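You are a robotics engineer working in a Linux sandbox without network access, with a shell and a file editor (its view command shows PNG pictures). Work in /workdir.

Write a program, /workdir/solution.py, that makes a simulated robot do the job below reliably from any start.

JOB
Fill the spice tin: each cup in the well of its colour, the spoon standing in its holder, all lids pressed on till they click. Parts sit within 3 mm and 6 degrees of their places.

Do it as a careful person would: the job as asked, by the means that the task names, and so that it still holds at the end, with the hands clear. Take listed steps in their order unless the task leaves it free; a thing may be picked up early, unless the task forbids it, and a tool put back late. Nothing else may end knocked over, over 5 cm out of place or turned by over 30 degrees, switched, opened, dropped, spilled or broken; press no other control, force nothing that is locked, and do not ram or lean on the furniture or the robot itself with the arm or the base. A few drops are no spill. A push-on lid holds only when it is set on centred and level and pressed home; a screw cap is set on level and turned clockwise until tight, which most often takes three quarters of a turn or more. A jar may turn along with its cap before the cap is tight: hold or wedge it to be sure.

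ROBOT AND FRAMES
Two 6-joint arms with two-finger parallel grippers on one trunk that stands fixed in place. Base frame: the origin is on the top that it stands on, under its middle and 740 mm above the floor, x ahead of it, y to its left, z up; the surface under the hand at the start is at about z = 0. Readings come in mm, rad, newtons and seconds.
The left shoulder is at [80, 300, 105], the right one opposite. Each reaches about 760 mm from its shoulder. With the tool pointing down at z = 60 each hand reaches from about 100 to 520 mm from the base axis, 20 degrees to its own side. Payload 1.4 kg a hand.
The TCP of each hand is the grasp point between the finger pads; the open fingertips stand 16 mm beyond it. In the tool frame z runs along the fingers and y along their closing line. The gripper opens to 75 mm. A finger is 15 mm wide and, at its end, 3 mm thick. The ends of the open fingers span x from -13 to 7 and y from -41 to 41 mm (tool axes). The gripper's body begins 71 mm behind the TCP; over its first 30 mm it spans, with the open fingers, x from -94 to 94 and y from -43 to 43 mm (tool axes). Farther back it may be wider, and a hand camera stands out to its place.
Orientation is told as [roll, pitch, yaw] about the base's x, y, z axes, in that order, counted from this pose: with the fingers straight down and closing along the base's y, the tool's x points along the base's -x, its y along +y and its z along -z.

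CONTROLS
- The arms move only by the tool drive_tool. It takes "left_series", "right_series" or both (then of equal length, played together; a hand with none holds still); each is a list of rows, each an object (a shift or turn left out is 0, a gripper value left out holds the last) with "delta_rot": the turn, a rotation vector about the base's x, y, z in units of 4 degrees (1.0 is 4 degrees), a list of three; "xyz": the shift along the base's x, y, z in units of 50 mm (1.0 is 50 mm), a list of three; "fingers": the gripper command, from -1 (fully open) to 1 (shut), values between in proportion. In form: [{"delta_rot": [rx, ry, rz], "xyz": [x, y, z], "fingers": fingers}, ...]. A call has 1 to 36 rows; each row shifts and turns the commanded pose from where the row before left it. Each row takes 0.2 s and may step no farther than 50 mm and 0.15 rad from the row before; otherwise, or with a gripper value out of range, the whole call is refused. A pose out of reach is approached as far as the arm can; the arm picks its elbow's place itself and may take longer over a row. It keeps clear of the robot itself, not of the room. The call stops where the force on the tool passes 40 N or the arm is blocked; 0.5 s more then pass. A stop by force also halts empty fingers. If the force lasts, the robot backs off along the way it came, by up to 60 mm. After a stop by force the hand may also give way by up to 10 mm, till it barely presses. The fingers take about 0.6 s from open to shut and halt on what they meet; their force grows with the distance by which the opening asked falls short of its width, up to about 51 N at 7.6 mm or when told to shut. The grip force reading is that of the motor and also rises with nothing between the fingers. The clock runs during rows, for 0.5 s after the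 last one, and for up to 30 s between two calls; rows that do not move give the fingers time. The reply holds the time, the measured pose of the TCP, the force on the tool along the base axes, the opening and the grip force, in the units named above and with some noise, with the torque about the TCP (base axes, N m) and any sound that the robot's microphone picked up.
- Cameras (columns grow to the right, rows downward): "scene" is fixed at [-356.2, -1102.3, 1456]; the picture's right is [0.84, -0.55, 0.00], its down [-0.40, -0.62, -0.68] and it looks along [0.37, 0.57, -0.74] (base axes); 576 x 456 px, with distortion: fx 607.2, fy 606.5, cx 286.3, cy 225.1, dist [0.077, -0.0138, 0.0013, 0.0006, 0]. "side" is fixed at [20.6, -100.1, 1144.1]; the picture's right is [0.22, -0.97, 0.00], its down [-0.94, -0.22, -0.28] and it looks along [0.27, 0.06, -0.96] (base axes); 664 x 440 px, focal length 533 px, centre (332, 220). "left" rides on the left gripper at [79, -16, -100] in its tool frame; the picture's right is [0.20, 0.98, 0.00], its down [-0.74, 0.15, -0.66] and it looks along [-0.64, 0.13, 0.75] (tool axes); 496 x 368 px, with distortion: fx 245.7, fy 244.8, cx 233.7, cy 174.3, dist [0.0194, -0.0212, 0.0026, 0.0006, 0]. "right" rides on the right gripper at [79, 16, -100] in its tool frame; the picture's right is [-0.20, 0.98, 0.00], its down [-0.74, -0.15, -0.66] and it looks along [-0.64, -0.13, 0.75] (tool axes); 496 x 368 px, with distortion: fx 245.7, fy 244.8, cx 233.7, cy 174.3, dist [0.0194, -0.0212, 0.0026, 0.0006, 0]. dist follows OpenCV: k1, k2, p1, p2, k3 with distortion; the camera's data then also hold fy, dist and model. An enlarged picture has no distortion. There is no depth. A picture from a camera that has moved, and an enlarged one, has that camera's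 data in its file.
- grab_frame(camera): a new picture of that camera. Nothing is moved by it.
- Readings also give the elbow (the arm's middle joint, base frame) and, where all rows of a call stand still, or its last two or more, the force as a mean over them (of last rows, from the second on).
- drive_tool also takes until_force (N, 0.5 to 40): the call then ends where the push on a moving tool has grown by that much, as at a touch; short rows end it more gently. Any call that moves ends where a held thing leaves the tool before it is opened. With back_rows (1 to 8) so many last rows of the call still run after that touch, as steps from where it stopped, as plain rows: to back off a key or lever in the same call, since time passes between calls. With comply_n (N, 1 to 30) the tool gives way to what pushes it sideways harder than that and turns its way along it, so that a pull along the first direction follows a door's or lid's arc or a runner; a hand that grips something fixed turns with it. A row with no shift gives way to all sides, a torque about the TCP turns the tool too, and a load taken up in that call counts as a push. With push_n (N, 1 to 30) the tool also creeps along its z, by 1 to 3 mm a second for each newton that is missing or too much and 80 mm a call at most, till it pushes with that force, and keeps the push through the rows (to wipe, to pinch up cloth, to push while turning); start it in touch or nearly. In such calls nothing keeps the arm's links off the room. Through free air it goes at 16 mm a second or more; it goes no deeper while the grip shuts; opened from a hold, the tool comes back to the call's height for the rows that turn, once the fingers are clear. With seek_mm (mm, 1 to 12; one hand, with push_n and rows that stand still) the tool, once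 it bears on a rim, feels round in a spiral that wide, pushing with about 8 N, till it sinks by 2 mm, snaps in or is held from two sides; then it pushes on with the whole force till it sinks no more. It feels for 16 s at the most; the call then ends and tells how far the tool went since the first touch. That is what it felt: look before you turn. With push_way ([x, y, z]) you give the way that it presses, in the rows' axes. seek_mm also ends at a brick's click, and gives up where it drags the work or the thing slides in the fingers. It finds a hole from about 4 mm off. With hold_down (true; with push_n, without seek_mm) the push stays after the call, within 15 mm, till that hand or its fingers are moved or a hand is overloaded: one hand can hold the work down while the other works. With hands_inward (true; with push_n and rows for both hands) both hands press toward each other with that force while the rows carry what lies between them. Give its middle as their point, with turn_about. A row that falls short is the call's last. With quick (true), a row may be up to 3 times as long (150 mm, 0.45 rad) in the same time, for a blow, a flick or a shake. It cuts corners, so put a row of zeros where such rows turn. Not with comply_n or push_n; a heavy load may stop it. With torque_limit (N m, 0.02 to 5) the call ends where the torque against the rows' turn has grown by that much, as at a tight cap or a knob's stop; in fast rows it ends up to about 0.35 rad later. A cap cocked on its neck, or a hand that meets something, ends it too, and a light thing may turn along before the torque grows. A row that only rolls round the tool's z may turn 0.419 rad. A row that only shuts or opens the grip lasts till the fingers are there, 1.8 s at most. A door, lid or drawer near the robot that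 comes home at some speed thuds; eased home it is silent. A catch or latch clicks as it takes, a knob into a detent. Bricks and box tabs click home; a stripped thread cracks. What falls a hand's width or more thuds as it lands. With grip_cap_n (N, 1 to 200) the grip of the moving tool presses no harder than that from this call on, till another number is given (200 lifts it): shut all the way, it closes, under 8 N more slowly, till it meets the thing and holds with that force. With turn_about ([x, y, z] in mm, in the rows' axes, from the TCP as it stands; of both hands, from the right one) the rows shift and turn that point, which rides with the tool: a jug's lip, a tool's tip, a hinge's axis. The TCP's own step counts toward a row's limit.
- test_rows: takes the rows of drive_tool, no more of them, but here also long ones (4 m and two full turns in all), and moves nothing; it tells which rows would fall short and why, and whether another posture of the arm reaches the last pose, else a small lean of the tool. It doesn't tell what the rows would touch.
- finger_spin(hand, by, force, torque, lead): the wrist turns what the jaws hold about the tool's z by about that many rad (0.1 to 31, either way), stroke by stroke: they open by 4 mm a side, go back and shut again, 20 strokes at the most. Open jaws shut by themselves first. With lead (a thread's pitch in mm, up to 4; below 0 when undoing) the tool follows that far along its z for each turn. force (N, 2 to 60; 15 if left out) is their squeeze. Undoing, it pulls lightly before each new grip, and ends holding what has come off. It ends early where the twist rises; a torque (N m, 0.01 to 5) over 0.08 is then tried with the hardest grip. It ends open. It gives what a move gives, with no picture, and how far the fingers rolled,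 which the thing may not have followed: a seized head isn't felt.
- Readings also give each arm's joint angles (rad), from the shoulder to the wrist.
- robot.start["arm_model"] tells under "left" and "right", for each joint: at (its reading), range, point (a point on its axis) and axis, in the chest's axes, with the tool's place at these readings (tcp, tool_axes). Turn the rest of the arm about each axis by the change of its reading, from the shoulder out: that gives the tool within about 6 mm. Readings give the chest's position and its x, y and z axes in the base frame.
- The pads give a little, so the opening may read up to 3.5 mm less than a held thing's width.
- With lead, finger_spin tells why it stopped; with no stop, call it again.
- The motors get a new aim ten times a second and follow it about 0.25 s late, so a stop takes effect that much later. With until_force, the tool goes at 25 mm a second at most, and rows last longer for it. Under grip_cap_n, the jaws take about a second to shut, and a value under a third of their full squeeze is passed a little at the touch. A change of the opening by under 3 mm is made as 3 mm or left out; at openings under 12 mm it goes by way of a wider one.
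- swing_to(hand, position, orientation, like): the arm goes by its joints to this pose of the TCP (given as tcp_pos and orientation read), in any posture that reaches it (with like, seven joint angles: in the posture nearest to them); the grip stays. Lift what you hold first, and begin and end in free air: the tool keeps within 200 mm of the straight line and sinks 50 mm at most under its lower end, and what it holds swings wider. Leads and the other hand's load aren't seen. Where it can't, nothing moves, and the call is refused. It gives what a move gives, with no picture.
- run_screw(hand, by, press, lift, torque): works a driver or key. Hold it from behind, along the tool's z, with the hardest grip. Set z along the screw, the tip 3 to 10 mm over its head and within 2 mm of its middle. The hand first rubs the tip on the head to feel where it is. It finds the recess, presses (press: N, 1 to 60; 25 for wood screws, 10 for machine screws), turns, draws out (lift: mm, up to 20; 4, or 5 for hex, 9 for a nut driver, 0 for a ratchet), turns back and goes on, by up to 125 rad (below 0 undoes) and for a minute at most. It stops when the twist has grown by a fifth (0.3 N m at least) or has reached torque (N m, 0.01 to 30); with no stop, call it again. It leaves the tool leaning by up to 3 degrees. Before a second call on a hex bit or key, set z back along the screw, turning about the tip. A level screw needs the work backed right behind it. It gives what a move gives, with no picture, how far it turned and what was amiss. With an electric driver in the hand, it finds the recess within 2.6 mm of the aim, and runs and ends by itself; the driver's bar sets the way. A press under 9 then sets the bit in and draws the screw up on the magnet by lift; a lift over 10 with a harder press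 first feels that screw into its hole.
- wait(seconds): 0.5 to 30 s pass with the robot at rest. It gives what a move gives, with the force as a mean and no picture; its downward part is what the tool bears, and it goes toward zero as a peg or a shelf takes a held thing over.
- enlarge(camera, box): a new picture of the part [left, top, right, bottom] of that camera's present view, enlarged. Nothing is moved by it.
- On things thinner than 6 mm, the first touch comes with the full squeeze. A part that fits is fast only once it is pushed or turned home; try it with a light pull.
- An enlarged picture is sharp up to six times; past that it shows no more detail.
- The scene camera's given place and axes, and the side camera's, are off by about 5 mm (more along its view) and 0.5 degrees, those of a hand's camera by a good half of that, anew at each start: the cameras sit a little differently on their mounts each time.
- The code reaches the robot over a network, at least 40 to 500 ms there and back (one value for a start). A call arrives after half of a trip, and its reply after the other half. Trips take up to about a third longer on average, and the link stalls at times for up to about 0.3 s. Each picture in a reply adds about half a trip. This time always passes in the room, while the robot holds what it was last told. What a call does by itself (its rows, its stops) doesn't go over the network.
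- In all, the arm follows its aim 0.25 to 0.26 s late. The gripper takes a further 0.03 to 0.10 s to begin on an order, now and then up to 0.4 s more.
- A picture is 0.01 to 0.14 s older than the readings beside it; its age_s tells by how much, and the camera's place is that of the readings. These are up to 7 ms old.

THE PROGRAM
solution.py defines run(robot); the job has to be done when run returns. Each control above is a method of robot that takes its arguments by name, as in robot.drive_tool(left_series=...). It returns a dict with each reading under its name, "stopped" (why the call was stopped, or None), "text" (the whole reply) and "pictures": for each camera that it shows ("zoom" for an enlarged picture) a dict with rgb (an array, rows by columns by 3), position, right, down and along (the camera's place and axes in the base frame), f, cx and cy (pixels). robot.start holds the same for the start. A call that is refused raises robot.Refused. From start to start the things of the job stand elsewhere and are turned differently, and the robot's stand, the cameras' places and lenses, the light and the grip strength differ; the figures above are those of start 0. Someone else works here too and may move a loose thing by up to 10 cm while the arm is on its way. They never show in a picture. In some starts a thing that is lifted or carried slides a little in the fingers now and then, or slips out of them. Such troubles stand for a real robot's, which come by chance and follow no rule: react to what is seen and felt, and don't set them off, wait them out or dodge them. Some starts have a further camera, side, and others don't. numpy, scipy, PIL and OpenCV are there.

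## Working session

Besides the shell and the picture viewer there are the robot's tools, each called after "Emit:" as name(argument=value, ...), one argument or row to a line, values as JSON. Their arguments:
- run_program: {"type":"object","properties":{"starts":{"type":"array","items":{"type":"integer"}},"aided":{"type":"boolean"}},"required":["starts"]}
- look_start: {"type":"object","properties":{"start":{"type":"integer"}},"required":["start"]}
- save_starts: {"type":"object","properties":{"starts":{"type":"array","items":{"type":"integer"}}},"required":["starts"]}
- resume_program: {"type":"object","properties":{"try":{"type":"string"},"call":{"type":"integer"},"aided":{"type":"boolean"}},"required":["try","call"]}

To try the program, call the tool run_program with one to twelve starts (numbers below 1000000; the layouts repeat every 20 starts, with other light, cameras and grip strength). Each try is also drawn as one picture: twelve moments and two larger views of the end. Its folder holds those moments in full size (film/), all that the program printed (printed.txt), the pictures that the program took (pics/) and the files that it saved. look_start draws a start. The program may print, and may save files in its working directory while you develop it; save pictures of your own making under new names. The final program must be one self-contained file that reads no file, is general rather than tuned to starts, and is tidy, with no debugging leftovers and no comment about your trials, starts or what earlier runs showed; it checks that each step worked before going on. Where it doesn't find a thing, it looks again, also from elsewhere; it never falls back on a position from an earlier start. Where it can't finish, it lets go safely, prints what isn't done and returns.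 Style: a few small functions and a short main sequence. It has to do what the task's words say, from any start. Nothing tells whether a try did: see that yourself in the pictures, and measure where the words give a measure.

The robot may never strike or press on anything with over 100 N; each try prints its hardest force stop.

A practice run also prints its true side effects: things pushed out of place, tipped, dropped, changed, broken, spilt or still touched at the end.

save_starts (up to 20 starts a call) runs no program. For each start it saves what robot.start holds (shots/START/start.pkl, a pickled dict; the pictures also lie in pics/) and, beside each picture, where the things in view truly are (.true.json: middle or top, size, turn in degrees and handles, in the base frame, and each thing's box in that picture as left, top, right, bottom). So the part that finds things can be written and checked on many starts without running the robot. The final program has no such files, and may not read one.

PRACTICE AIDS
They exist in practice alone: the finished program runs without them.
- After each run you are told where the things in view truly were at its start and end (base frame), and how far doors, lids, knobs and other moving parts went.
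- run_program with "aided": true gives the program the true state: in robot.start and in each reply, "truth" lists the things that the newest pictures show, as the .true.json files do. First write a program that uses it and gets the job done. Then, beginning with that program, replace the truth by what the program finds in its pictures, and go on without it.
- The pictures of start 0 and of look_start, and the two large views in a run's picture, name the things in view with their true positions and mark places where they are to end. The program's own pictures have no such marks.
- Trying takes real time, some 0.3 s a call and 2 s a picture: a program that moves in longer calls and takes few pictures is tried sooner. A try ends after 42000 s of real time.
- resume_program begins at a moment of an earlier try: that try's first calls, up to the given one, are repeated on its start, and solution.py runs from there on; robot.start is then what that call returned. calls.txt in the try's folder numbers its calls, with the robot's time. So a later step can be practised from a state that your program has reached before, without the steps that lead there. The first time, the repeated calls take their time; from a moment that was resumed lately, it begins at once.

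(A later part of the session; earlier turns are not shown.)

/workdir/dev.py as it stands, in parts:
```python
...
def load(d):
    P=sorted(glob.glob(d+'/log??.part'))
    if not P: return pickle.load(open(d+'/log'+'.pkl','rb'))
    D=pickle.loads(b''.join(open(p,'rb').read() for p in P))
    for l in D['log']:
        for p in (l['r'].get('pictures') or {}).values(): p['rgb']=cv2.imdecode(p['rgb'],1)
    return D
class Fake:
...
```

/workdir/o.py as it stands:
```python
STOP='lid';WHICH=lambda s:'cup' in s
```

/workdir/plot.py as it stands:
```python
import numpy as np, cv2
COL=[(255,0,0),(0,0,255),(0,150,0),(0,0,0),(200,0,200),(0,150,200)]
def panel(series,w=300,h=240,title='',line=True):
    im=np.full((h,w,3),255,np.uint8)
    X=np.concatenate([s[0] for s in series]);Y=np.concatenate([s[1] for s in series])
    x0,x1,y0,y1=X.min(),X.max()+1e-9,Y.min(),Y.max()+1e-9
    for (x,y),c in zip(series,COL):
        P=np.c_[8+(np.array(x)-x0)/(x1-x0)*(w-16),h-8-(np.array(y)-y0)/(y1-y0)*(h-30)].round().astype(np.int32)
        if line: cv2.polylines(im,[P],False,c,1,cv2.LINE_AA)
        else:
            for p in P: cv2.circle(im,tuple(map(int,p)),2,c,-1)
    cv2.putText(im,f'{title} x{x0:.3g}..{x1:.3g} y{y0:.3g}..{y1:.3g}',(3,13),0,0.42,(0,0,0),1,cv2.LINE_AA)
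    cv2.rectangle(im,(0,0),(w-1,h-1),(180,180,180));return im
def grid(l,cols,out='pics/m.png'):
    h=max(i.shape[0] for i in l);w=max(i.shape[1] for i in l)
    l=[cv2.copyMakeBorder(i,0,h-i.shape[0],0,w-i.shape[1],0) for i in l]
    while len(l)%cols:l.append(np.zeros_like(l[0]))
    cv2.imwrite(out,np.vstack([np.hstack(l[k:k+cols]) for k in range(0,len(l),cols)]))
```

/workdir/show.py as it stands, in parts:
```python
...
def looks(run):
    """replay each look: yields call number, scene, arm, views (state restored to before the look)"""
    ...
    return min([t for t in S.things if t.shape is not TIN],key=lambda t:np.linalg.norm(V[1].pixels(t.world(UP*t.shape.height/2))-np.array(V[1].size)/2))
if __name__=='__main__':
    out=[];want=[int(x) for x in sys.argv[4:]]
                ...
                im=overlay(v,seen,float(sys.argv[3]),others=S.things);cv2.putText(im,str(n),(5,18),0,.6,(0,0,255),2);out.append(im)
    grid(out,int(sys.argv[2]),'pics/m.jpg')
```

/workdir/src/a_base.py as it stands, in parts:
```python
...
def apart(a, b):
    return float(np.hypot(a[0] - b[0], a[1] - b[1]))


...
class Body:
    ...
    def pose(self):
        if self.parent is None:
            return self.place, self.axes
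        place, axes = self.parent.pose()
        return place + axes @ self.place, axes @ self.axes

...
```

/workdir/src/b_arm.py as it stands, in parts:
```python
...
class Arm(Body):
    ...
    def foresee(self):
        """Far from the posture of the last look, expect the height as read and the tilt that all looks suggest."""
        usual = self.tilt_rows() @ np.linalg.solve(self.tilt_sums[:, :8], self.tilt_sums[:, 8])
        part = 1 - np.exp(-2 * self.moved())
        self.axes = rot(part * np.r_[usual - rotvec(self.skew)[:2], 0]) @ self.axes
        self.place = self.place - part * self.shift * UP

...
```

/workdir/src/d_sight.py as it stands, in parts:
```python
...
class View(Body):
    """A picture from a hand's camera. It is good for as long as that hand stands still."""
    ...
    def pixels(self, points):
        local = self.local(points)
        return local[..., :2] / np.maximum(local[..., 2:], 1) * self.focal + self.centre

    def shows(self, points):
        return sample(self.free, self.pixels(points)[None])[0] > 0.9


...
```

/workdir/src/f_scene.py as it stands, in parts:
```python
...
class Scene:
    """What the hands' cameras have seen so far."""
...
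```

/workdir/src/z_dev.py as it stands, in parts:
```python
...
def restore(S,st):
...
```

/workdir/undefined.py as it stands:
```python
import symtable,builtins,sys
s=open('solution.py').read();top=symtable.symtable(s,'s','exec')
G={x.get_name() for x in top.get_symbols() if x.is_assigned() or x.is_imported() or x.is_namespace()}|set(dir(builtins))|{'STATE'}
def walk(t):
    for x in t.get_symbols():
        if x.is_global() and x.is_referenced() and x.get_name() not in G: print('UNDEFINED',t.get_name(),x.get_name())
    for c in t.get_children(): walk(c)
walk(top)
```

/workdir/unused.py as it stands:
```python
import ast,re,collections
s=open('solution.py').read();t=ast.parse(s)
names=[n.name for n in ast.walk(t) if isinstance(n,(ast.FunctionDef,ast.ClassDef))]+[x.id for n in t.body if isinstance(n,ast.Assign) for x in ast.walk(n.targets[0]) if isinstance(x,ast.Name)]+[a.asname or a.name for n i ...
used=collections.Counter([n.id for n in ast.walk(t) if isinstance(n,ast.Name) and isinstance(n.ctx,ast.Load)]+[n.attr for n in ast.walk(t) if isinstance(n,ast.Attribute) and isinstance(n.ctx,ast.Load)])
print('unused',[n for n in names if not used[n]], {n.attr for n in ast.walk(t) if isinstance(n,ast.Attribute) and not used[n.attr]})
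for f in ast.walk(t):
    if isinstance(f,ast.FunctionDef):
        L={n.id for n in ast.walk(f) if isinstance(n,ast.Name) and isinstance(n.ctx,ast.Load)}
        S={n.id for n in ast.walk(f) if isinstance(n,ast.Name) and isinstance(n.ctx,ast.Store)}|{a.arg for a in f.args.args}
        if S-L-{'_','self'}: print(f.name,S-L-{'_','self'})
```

Emit:
run_program(
  starts=[60,61,64,73],
  aided=true,
)

```text
start 60: the program ran to its end; ended at 1832 s after 915 calls; force stops 0; side effects: none; picture: runs/036_start60/film.png
truly, at the start (base frame, mm): round spice tin middle [377.0, -86.0, 25.0], turned -84.0 degrees; little brass spoon middle [447.0, 369.0, 30.0], turned -90.0 degrees; mustard cup middle [237.0, 94.0, 25.0], turned -90.0 degrees; masoor cup middle [237.0, 186.0, 25.0], turned -90.0 degrees; turmeric cup middle [238.0, 278.0, 25.0], turned -90.0 degrees; fennel cup middle [239.0, 370.0, 25.0], turned -90.0 degrees; cumin cup middle [341.0, 94.0, 25.0], turned -90.0 degrees; chilli cup middle [341.0, 186.0, 25.0], turned -90.0 degrees; urad cup middle [342.0, 278.0, 25.0], turned -90.0 degrees; clear cup lid middle [343.0, 370.0, 16.0], turned -90.0 degrees; clear cup lid middle [445.0, 93.0, 16.0], turned -90.0 degrees; clear cup lid middle [445.0, 185.0, 16.0], turned -90.0 degrees; clear cup lid middle [446.0, 277.0, 16.0], turned -90.0 degrees; clear cup lid middle [221.0, -308.0, 16.0], turned -84.0 degrees; clear cup lid middle [324.0, -297.0, 16.0], turned -84.0 degrees; clear cup lid middle [427.0, -285.0, 16.0], turned -84.0 degrees
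truly, at the end (base frame, mm): round spice tin middle [427.0, -141.0, 25.0], turned -125.0 degrees; little brass spoon middle [495.0, -186.0, 38.0], turned -74.0 degrees; mustard cup middle [463.0, -90.0, 25.0], turned -128.0 degrees; masoor cup middle [180.0, -91.0, 28.0], turned -16.0 degrees; turmeric cup middle [289.0, -148.0, 28.0], turned -9.0 degrees; fennel cup middle [291.0, -97.0, 28.0], turned 86.0 degrees; cumin cup middle [329.0, -11.0, 21.0], turned -73.0 degrees; chilli cup middle [391.0, -191.0, 25.0], turned -150.0 degrees; urad cup middle [119.0, -74.0, 28.0], turned -79.0 degrees; clear cup lid middle [343.0, 370.0, 16.0], turned -90.0 degrees; clear cup lid middle [445.0, 93.0, 16.0], turned -90.0 degrees; clear cup lid middle [445.0, 185.0, 16.0], turned -90.0 degrees; clear cup lid middle [446.0, 277.0, 16.0], turned -90.0 degrees; clear cup lid middle [224.0, -315.0, 16.0], turned -85.0 degrees; clear cup lid middle [327.0, -305.0, 16.0], turned -85.0 degrees; clear cup lid middle [430.0, -295.0, 16.0], turned -85.0 degrees
[144] TROUBLE DROP turmeric [302.0, -76.0] [227.0, -112.0, 28.0] 79 r 152
[159] TROUBLE the turmeric cup: the fingers missed the turmeric
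[176] TROUBLE the turmeric cup: the fingers missed the turmeric
[189] TROUBLE the turmeric cup: the fingers missed the turmeric
[202] TROUBLE the turmeric cup: the fingers missed the turmeric
[219] TROUBLE the turmeric cup: the fingers missed the turmeric
[220] TROUBLE FAILED the turmeric cup
[259] TROUBLE DROP urad [249.0, -86.0] [117.0, -74.0, 28.0] 90 r 301
[340] TROUBLE the urad cup: the urad is not to be found
[340] TROUBLE FAILED the urad cup
[358] TROUBLE DROP mustard [445.0, -130.0] [402.0, -88.0, 33.0] 0 r 60
[364] TROUBLE the mustard cup: the mustard is not to be seen
[436] TROUBLE the mustard cup: the mustard is not to be found
[436] TROUBLE FAILED the mustard cup
[482] TROUBLE DROP chilli [298.0, -107.0] [251.0, -80.0, 21.0] 0 r 172
[533] TROUBLE DROP cumin [341.0, -32.0] [329.0, -14.0, 21.0] 0 r 156
[544] TROUBLE the cumin cup: the cumin is not where it was
[557] TROUBLE the cumin cup: the cumin is not where the right hand can take it
[569] TROUBLE the cumin cup: the cumin is not where the right hand can take it
[591] TROUBLE the cumin cup: the fingers missed the cumin
[612] TROUBLE the cumin cup: the fingers missed the cumin
[613] TROUBLE FAILED the cumin cup
[664] TROUBLE DROP fennel [384.0, -87.0] [290.0, -89.0, 28.0] 90 r 133
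[689] TROUBLE the fennel cup: the fingers missed the fennel
[714] TROUBLE the fennel cup: the fingers missed the fennel
[735] TROUBLE the fennel cup: the fingers do not come down round the fennel
[756] TROUBLE the fennel cup: the fingers missed the fennel
[783] TROUBLE the fennel cup: the fingers missed the fennel
[784] TROUBLE FAILED the fennel cup
[827] TROUBLE DROP masoor [294.0, -76.0] [180.0, -91.0, 28.0] 79 r 252
[914] TROUBLE the masoor cup: the masoor is not to be found
[914] TROUBLE FAILED the masoor cup

start 61: the program ran to its end; ended at 2278 s after 1027 calls; force stops 0; side effects: none; picture: runs/036_start61/film.png
truly, at the start (base frame, mm): round spice tin middle [345.0, -199.0, 25.0], turned -89.0 degrees; little brass spoon middle [412.0, 263.0, 30.0], turned -89.0 degrees; mustard cup middle [207.0, -16.0, 25.0], turned -89.0 degrees; masoor cup middle [206.0, 76.0, 25.0], turned -89.0 degrees; turmeric cup middle [205.0, 168.0, 25.0], turned -89.0 degrees; fennel cup middle [203.0, 260.0, 25.0], turned -89.0 degrees; cumin cup middle [311.0, -14.0, 25.0], turned -89.0 degrees; chilli cup middle [310.0, 78.0, 25.0], turned -89.0 degrees; urad cup middle [309.0, 170.0, 25.0], turned -89.0 degrees; clear cup lid middle [307.0, 262.0, 16.0], turned -89.0 degrees; clear cup lid middle [415.0, -13.0, 16.0], turned -89.0 degrees; clear cup lid middle [414.0, 79.0, 16.0], turned -89.0 degrees; clear cup lid middle [413.0, 171.0, 16.0], turned -89.0 degrees; clear cup lid middle [197.0, -387.0, 16.0], turned -92.0 degrees; clear cup lid middle [301.0, -391.0, 16.0], turned -92.0 degrees; clear cup lid middle [405.0, -394.0, 16.0], turned -92.0 degrees
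truly, at the end (base frame, mm): round spice tin middle [345.0, -199.0, 25.0], turned -89.0 degrees; little brass spoon middle [426.0, -198.0, 38.0], turned -24.0 degrees; mustard cup middle [345.0, -135.0, 32.0], turned 170.0 degrees; masoor cup middle [255.0, 33.0, 25.0], turned -112.0 degrees; turmeric cup middle [308.0, -41.0, 32.0], turned 173.0 degrees; fennel cup middle [179.0, -30.0, 25.0], turned 176.0 degrees; cumin cup middle [254.0, -116.0, 28.0], turned -54.0 degrees; chilli cup middle [292.0, -167.0, 32.0], turned -23.0 degrees; urad cup middle [244.0, 101.0, 32.0], turned -99.0 degrees; clear cup lid middle [307.0, 262.0, 16.0], turned -89.0 degrees; clear cup lid middle [416.0, -13.0, 16.0], turned -89.0 degrees; clear cup lid middle [414.0, 79.0, 16.0], turned -89.0 degrees; clear cup lid middle [413.0, 171.0, 16.0], turned -89.0 degrees; clear cup lid middle [197.0, -387.0, 16.0], turned -92.0 degrees; clear cup lid middle [301.0, -391.0, 16.0], turned -92.0 degrees; clear cup lid middle [405.0, -394.0, 16.0], turned -92.0 degrees
TROUBLE the turmeric cup: the fingers missed the turmeric
[180] TROUBLE the turmeric cup: the turmeric is not to be seen
[261] TROUBLE the turmeric cup: the turmeric is not to be found
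[261] TROUBLE FAILED the turmeric cup
[300] TROUBLE DROP urad [273.0, 10.0] [249.0, 16.0, 32.0] 90 r 235
[324] TROUBLE the urad cup: the fingers missed the urad
[334] TROUBLE the urad cup: the fingers missed the urad
[352] TROUBLE the urad cup: the fingers missed the urad
[374] TROUBLE the urad cup: the fingers missed the urad
[392] TROUBLE the urad cup: the fingers missed the urad
[393] TROUBLE FAILED the urad cup
[415] TROUBLE DROP mustard [378.0, -158.0] [345.0, -138.0, 33.0] 73 r 61
[421] TROUBLE the mustard cup: the mustard is not to be seen
[497] TROUBLE the mustard cup: the mustard is not to be found
[497] TROUBLE FAILED the mustard cup
[516] TROUBLE DROP chilli [337.0, -212.0] [319.0, -179.0, 40.0] 79 r 33
[522] TROUBLE the chilli cup: the chilli is not to be seen
[597] TROUBLE the chilli cup: the chilli is not to be found
[597] TROUBLE FAILED the chilli cup
[609] TROUBLE the cumin cup: stopped in row 10 (right hand): the held thing left the tool; the commanded pose is now the measured one
[629] TROUBLE DROP cumin [301.0, -159.0] [251.0, -97.0, 28.0] 79 r 139
[638] TROUBLE the cumin cup: the cumin is not to be seen
[712] TROUBLE the cumin cup: the cumin is not to be found
[712] TROUBLE FAILED the cumin cup
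[762] TROUBLE DROP fennel [272.0, -80.0] [230.0, -48.0, 29.0] 11 r 190
[792] TROUBLE the fennel cup: the right hand does not get to [ 346. -144.   65.]
[817] TROUBLE the fennel cup: the right hand does not get to [ 346. -141.   65.]
[841] TROUBLE the fennel cup: the right hand does not get to [ 345. -144.   65.]
[875] TROUBLE the fennel cup: the right hand does not get to [ 346. -141.   65.]
[903] TROUBLE the fennel cup: the right hand does not get to [ 346. -142.   65.]
[911] TROUBLE FAILED the fennel cup
[929] TROUBLE DROP masoor [264.0, -100.0] [242.0, -45.0, 29.0] 10 r 185
[943] TROUBLE the masoor cup: the masoor is not where the right hand can take it
[955] TROUBLE the masoor cup: the masoor is not where the right hand can take it
[975] TROUBLE the masoor cup: the right hand does not get to [ 299. -173.   65.]
[1004] TROUBLE the masoor cup: the right hand does not get to [ 292. -171.   65.]
[1024] TROUBLE the masoor cup: stopped in row 9 (right hand): the held thing left the tool; the commanded pose is now the measured one
[1026] TROUBLE FAILED the masoor cup

start 64: the program ran to its end; ended at 1357 s after 741 calls; force stops 0; side effects: none; picture: runs/036_start64/film.png
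truly, at the start (base frame, mm): round spice tin middle [361.0, -272.0, 25.0], turned -89.0 degrees; little brass spoon middle [447.0, 208.0, 30.0], turned -88.0 degrees; mustard cup middle [250.0, -76.0, 25.0], turned -88.0 degrees; masoor cup middle [246.0, 16.0, 25.0], turned -88.0 degrees; turmeric cup middle [242.0, 108.0, 25.0], turned -88.0 degrees; fennel cup middle [239.0, 200.0, 25.0], turned -88.0 degrees; cumin cup middle [354.0, -72.0, 25.0], turned -88.0 degrees; chilli cup middle [350.0, 20.0, 25.0], turned -88.0 degrees; urad cup middle [346.0, 112.0, 25.0], turned -88.0 degrees; clear cup lid middle [343.0, 204.0, 16.0], turned -88.0 degrees; clear cup lid middle [458.0, -68.0, 16.0], turned -88.0 degrees; clear cup lid middle [454.0, 24.0, 16.0], turned -88.0 degrees; clear cup lid middle [450.0, 116.0, 16.0], turned -88.0 degrees; clear cup lid middle [240.0, -447.0, 16.0], turned -89.0 degrees; clear cup lid middle [344.0, -445.0, 16.0], turned -89.0 degrees; clear cup lid middle [448.0, -442.0, 16.0], turned -89.0 degrees
truly, at the end (base frame, mm): round spice tin middle [361.0, -272.0, 25.0], turned -89.0 degrees; little brass spoon middle [444.0, -270.0, 38.0], turned -174.0 degrees; mustard cup middle [361.0, -208.0, 32.0], turned -8.0 degrees; masoor cup middle [307.0, -242.0, 25.0], turned -160.0 degrees; turmeric cup middle [360.0, -271.0, 25.0], turned -127.0 degrees; fennel cup middle [300.0, -103.0, 29.0], turned -68.0 degrees; cumin cup middle [181.0, -302.0, 28.0], turned -126.0 degrees; chilli cup middle [336.0, 39.0, 32.0], turned -169.0 degrees; urad cup middle [414.0, -301.0, 25.0], turned -162.0 degrees; clear cup lid middle [343.0, 205.0, 16.0], turned -88.0 degrees; clear cup lid middle [458.0, -67.0, 16.0], turned -88.0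 degrees; clear cup lid middle [454.0, 25.0, 16.0], turned -88.0 degrees; clear cup lid middle [450.0, 117.0, 16.0], turned -88.0 degrees; clear cup lid middle [240.0, -447.0, 16.0], turned -89.0 degrees; clear cup lid middle [344.0, -445.0, 16.0], turned -89.0 degrees; clear cup lid middle [448.0, -442.0, 16.0], turned -89.0 degrees
[129] TROUBLE DROP turmeric [326.0, -168.0] [309.0, -105.0, 29.0] 11 r 175
[191] TROUBLE DROP urad [324.0, 55.0] [339.0, 93.0, 25.0] 0 r 366
[247] TROUBLE DROP mustard [414.0, -237.0] [361.0, -207.0, 32.0] 79 r 65
[253] TROUBLE the mustard cup: the mustard is not to be seen
[326] TROUBLE the mustard cup: the mustard is not to be found
[326] TROUBLE FAILED the mustard cup
[353] TROUBLE DROP chilli [352.0, -78.0] [336.0, 38.0, 32.0] 90 r 311
[385] TROUBLE the chilli cup: the chilli is not to be seen
[392] TROUBLE the chilli cup: the chilli is not to be seen
[399] TROUBLE the chilli cup: the chilli is not to be seen
[406] TROUBLE the chilli cup: the chilli is not to be seen
[413] TROUBLE the chilli cup: the chilli is not to be seen
[413] TROUBLE FAILED the chilli cup
[439] TROUBLE DROP cumin [317.0, -250.0] [181.0, -302.0, 28.0] 90 r 182
[445] TROUBLE the cumin cup: the cumin is not to be seen
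[518] TROUBLE the cumin cup: the cumin is not to be found
[518] TROUBLE FAILED the cumin cup
[560] TROUBLE DROP fennel [352.0, -198.0] [318.0, -153.0, 31.0] 55 r 127
[566] TROUBLE the fennel cup: the fennel is not to be seen
[592] TROUBLE the fennel cup: the fennel is no longer held properly
[616] TROUBLE the fennel cup: the right hand does not get to [ 361. -212.   64.]
[645] TROUBLE the fennel cup: the right hand does not get to [ 362. -212.   66.]
[669] TROUBLE the fennel cup: the right hand does not get to [ 361. -214.   66.]
[678] TROUBLE FAILED the fennel cup
[703] TROUBLE DROP masoor [266.0, -66.0] [250.0, -9.0, 25.0] 0 r 285

start 73: the program ran to its end; ended at 1544 s after 791 calls; force stops 0; side effects: none; picture: runs/036_start73/film.png
truly, at the start (base frame, mm): round spice tin middle [359.0, -201.0, 25.0], turned -79.0 degrees; little brass spoon middle [456.0, 272.0, 30.0], turned -90.0 degrees; mustard cup middle [245.0, -3.0, 25.0], turned -90.0 degrees; masoor cup middle [246.0, 89.0, 25.0], turned -90.0 degrees; turmeric cup middle [247.0, 181.0, 25.0], turned -90.0 degrees; fennel cup middle [248.0, 273.0, 25.0], turned -90.0 degrees; cumin cup middle [349.0, -4.0, 25.0], turned -90.0 degrees; chilli cup middle [350.0, 88.0, 25.0], turned -90.0 degrees; urad cup middle [351.0, 180.0, 25.0], turned -90.0 degrees; clear cup lid middle [352.0, 272.0, 16.0], turned -90.0 degrees; clear cup lid middle [453.0, -4.0, 16.0], turned -90.0 degrees; clear cup lid middle [454.0, 88.0, 16.0], turned -90.0 degrees; clear cup lid middle [455.0, 180.0, 16.0], turned -90.0 degrees; clear cup lid middle [241.0, -400.0, 16.0], turned -87.0 degrees; clear cup lid middle [345.0, -395.0, 16.0], turned -87.0 degrees; clear cup lid middle [449.0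, -389.0, 16.0], turned -87.0 degrees
truly, at the end (base frame, mm): round spice tin middle [360.0, -202.0, 25.0], turned -79.0 degrees; little brass spoon middle [442.0, -187.0, 38.0], turned -27.0 degrees; mustard cup middle [405.0, -162.0, 25.0], turned -87.0 degrees; masoor cup middle [207.0, -92.0, 21.0], turned -130.0 degrees; turmeric cup middle [360.0, -203.0, 25.0], turned -72.0 degrees; fennel cup middle [22.0, -111.0, 28.0], turned 3.0 degrees; cumin cup middle [181.0, -199.0, 28.0], turned -134.0 degrees; chilli cup middle [372.0, -261.0, 25.0], turned 153.0 degrees; urad cup middle [347.0, -141.0, 32.0], turned 36.0 degrees; clear cup lid middle [352.0, 273.0, 16.0], turned -90.0 degrees; clear cup lid middle [453.0, -4.0, 16.0], turned -90.0 degrees; clear cup lid middle [454.0, 88.0, 16.0], turned -90.0 degrees; clear cup lid middle [455.0, 180.0, 16.0], turned -90.0 degrees; clear cup lid middle [241.0, -400.0, 16.0], turned -87.0 degrees; clear cup lid middle [345.0, -395.0, 16.0], turned -87.0 degrees; clear cup lid middle [449.0, -389.0, 16.0], turned -87.0 degrees
[157] TROUBLE DROP turmeric [273.0, 124.0] [255.0, 164.0, 25.0] 0 r 380
[253] TROUBLE DROP urad [381.0, -146.0] [348.0, -146.0, 33.0] 70 r 56
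[259] TROUBLE the urad cup: the urad is not to be seen
[335] TROUBLE the urad cup: the urad is not to be found
[335] TROUBLE FAILED the urad cup
[354] TROUBLE DROP mustard [297.0, -56.0] [263.0, -27.0, 25.0] 0 r 199
[413] TROUBLE DROP chilli [355.0, 13.0] [354.0, 59.0, 25.0] 0 r 261
[466] TROUBLE DROP cumin [325.0, -145.0] [181.0, -199.0, 28.0] 90 r 179
[472] TROUBLE the cumin cup: the cumin is not to be seen
[550] TROUBLE the cumin cup: the cumin is not to be found
[550] TROUBLE FAILED the cumin cup
[600] TROUBLE DROP fennel [310.0, -91.0] [22.0, -111.0, 28.0] 90 r 350
[684] TROUBLE the fennel cup: the fennel is not to be found
[684] TROUBLE FAILED the fennel cup
[707] TROUBLE DROP masoor [299.0, -185.0] [207.0, -92.0, 21.0] 180 r 188
[716] TROUBLE the masoor cup: the masoor is not to be seen
[790] TROUBLE the masoor cup: the masoor is not to be found
[790] TROUBLE FAILED the masoor cup
```

```bash
cd /workdir
cat > t22.py <<'E'
from show import *
import dev,copy
dev.note=lambda *a:None
D=[]
for run in ('036_start60','036_start61','036_start64','036_start73','030_start29'):
    d=load('runs/'+run);L=d['log'];seen=set()
    for n,make in looks(run):
        l=L[n-1]
        if l['kw']['camera']=='scene': continue
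        T=[t for t in l['r'].get('truth',[]) if t['name'].endswith('cup') and t['tilt']>30]
        if not T: continue
        p=l['r']['pictures'][l['kw']['camera']]
        T=[t for t in T if (k:=(t['name'],tuple(np.round(np.array(t['centre'])/15)),tuple(np.round(np.array(p['position'])/40)))) not in seen and not seen.add(k)]
        if not T: continue
        S,a,V=make();v=V[0]
        if a.held: continue
        for t in T:
            c=np.array(t['centre'])+a.shift*[1,1,0]
            if v.shows(c[None])[0] and apart(c,v.pose()[0])<330:
                D.append(dict(run=run,n=n,t=t,state=l['state'],side=a.side,pic=p,read=(a.read_tcp,a.read_axes,a.width,a.q),start={k:x for k,x in d['start'].items() if k not in('pictures','truth')},truth=l['r']['truth']))
pickle.dump(D,open('fallen.pkl','wb'));print(len(D))
E
python t22.py; cat > fl.py <<'E'
from show import *
import dev
dev.note=lambda *a:None
D=pickle.load(open('fallen.pkl','rb'))
def case(x):
    S=Scene(Fake(x['start']));a=getattr(S,x['side']);a.read_tcp,a.read_axes,a.width,a.q=x['read'];restore(S,x['state']);a.foresee()
    v=View(a,x['pic']);S.frame=lambda a:v;S.close_up=lambda *a:[]
    return S,a,v,np.array(x['t']['centre'])+a.shift*[1,1,0]
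if __name__=='__main__':
    out=[]
    for i in np.linspace(0,len(D)-1,40).astype(int):
        S,a,v,c=case(D[i]);im=cv2.resize(cv2.getRectSubPix((255*v.rgb[...,::-1]).astype(np.uint8),(120,120),tuple(map(float,v.pixels(c)))),None,fx=2,fy=2,interpolation=cv2.INTER_CUBIC)
        cv2.putText(im,'%d %s %d'%(i,D[i]['t']['name'][:6],D[i]['t']['tilt']),(5,18),0,.6,(0,0,255),2);out.append(im)
    grid(out,8,'pics/m.jpg')
E
python fl.py
```

```text
304
```

```bash
cd /workdir && cat final.sh && ./final.sh && python unused.py; wc -l solution.py
```

```text
#!/bin/bash
# final build: sources without the dev notes
cd /workdir
cat src/[a-y]*.py | grep -v '^ *note(' | sed 's/ report(/ print(/' | python -c "import sys;print(sys.stdin.read().rstrip())" > ${1:-solution.py}
python -c "import ast;ast.parse(open('${1:-solution.py}').read())" && wc -l ${1:-solution.py}
grep -n -e 'note(' -e 'true(' -e truth ${1:-solution.py}; awk 'length>120{print FNR": "$0}' ${1:-solution.py}
python undefined.py
1465 solution.py
unused ['run'] set()
edges {'eye'}
1465 solution.py
```

```bash
cd /workdir && cp solution.py final_v2.py
```

```text
(no output)
```

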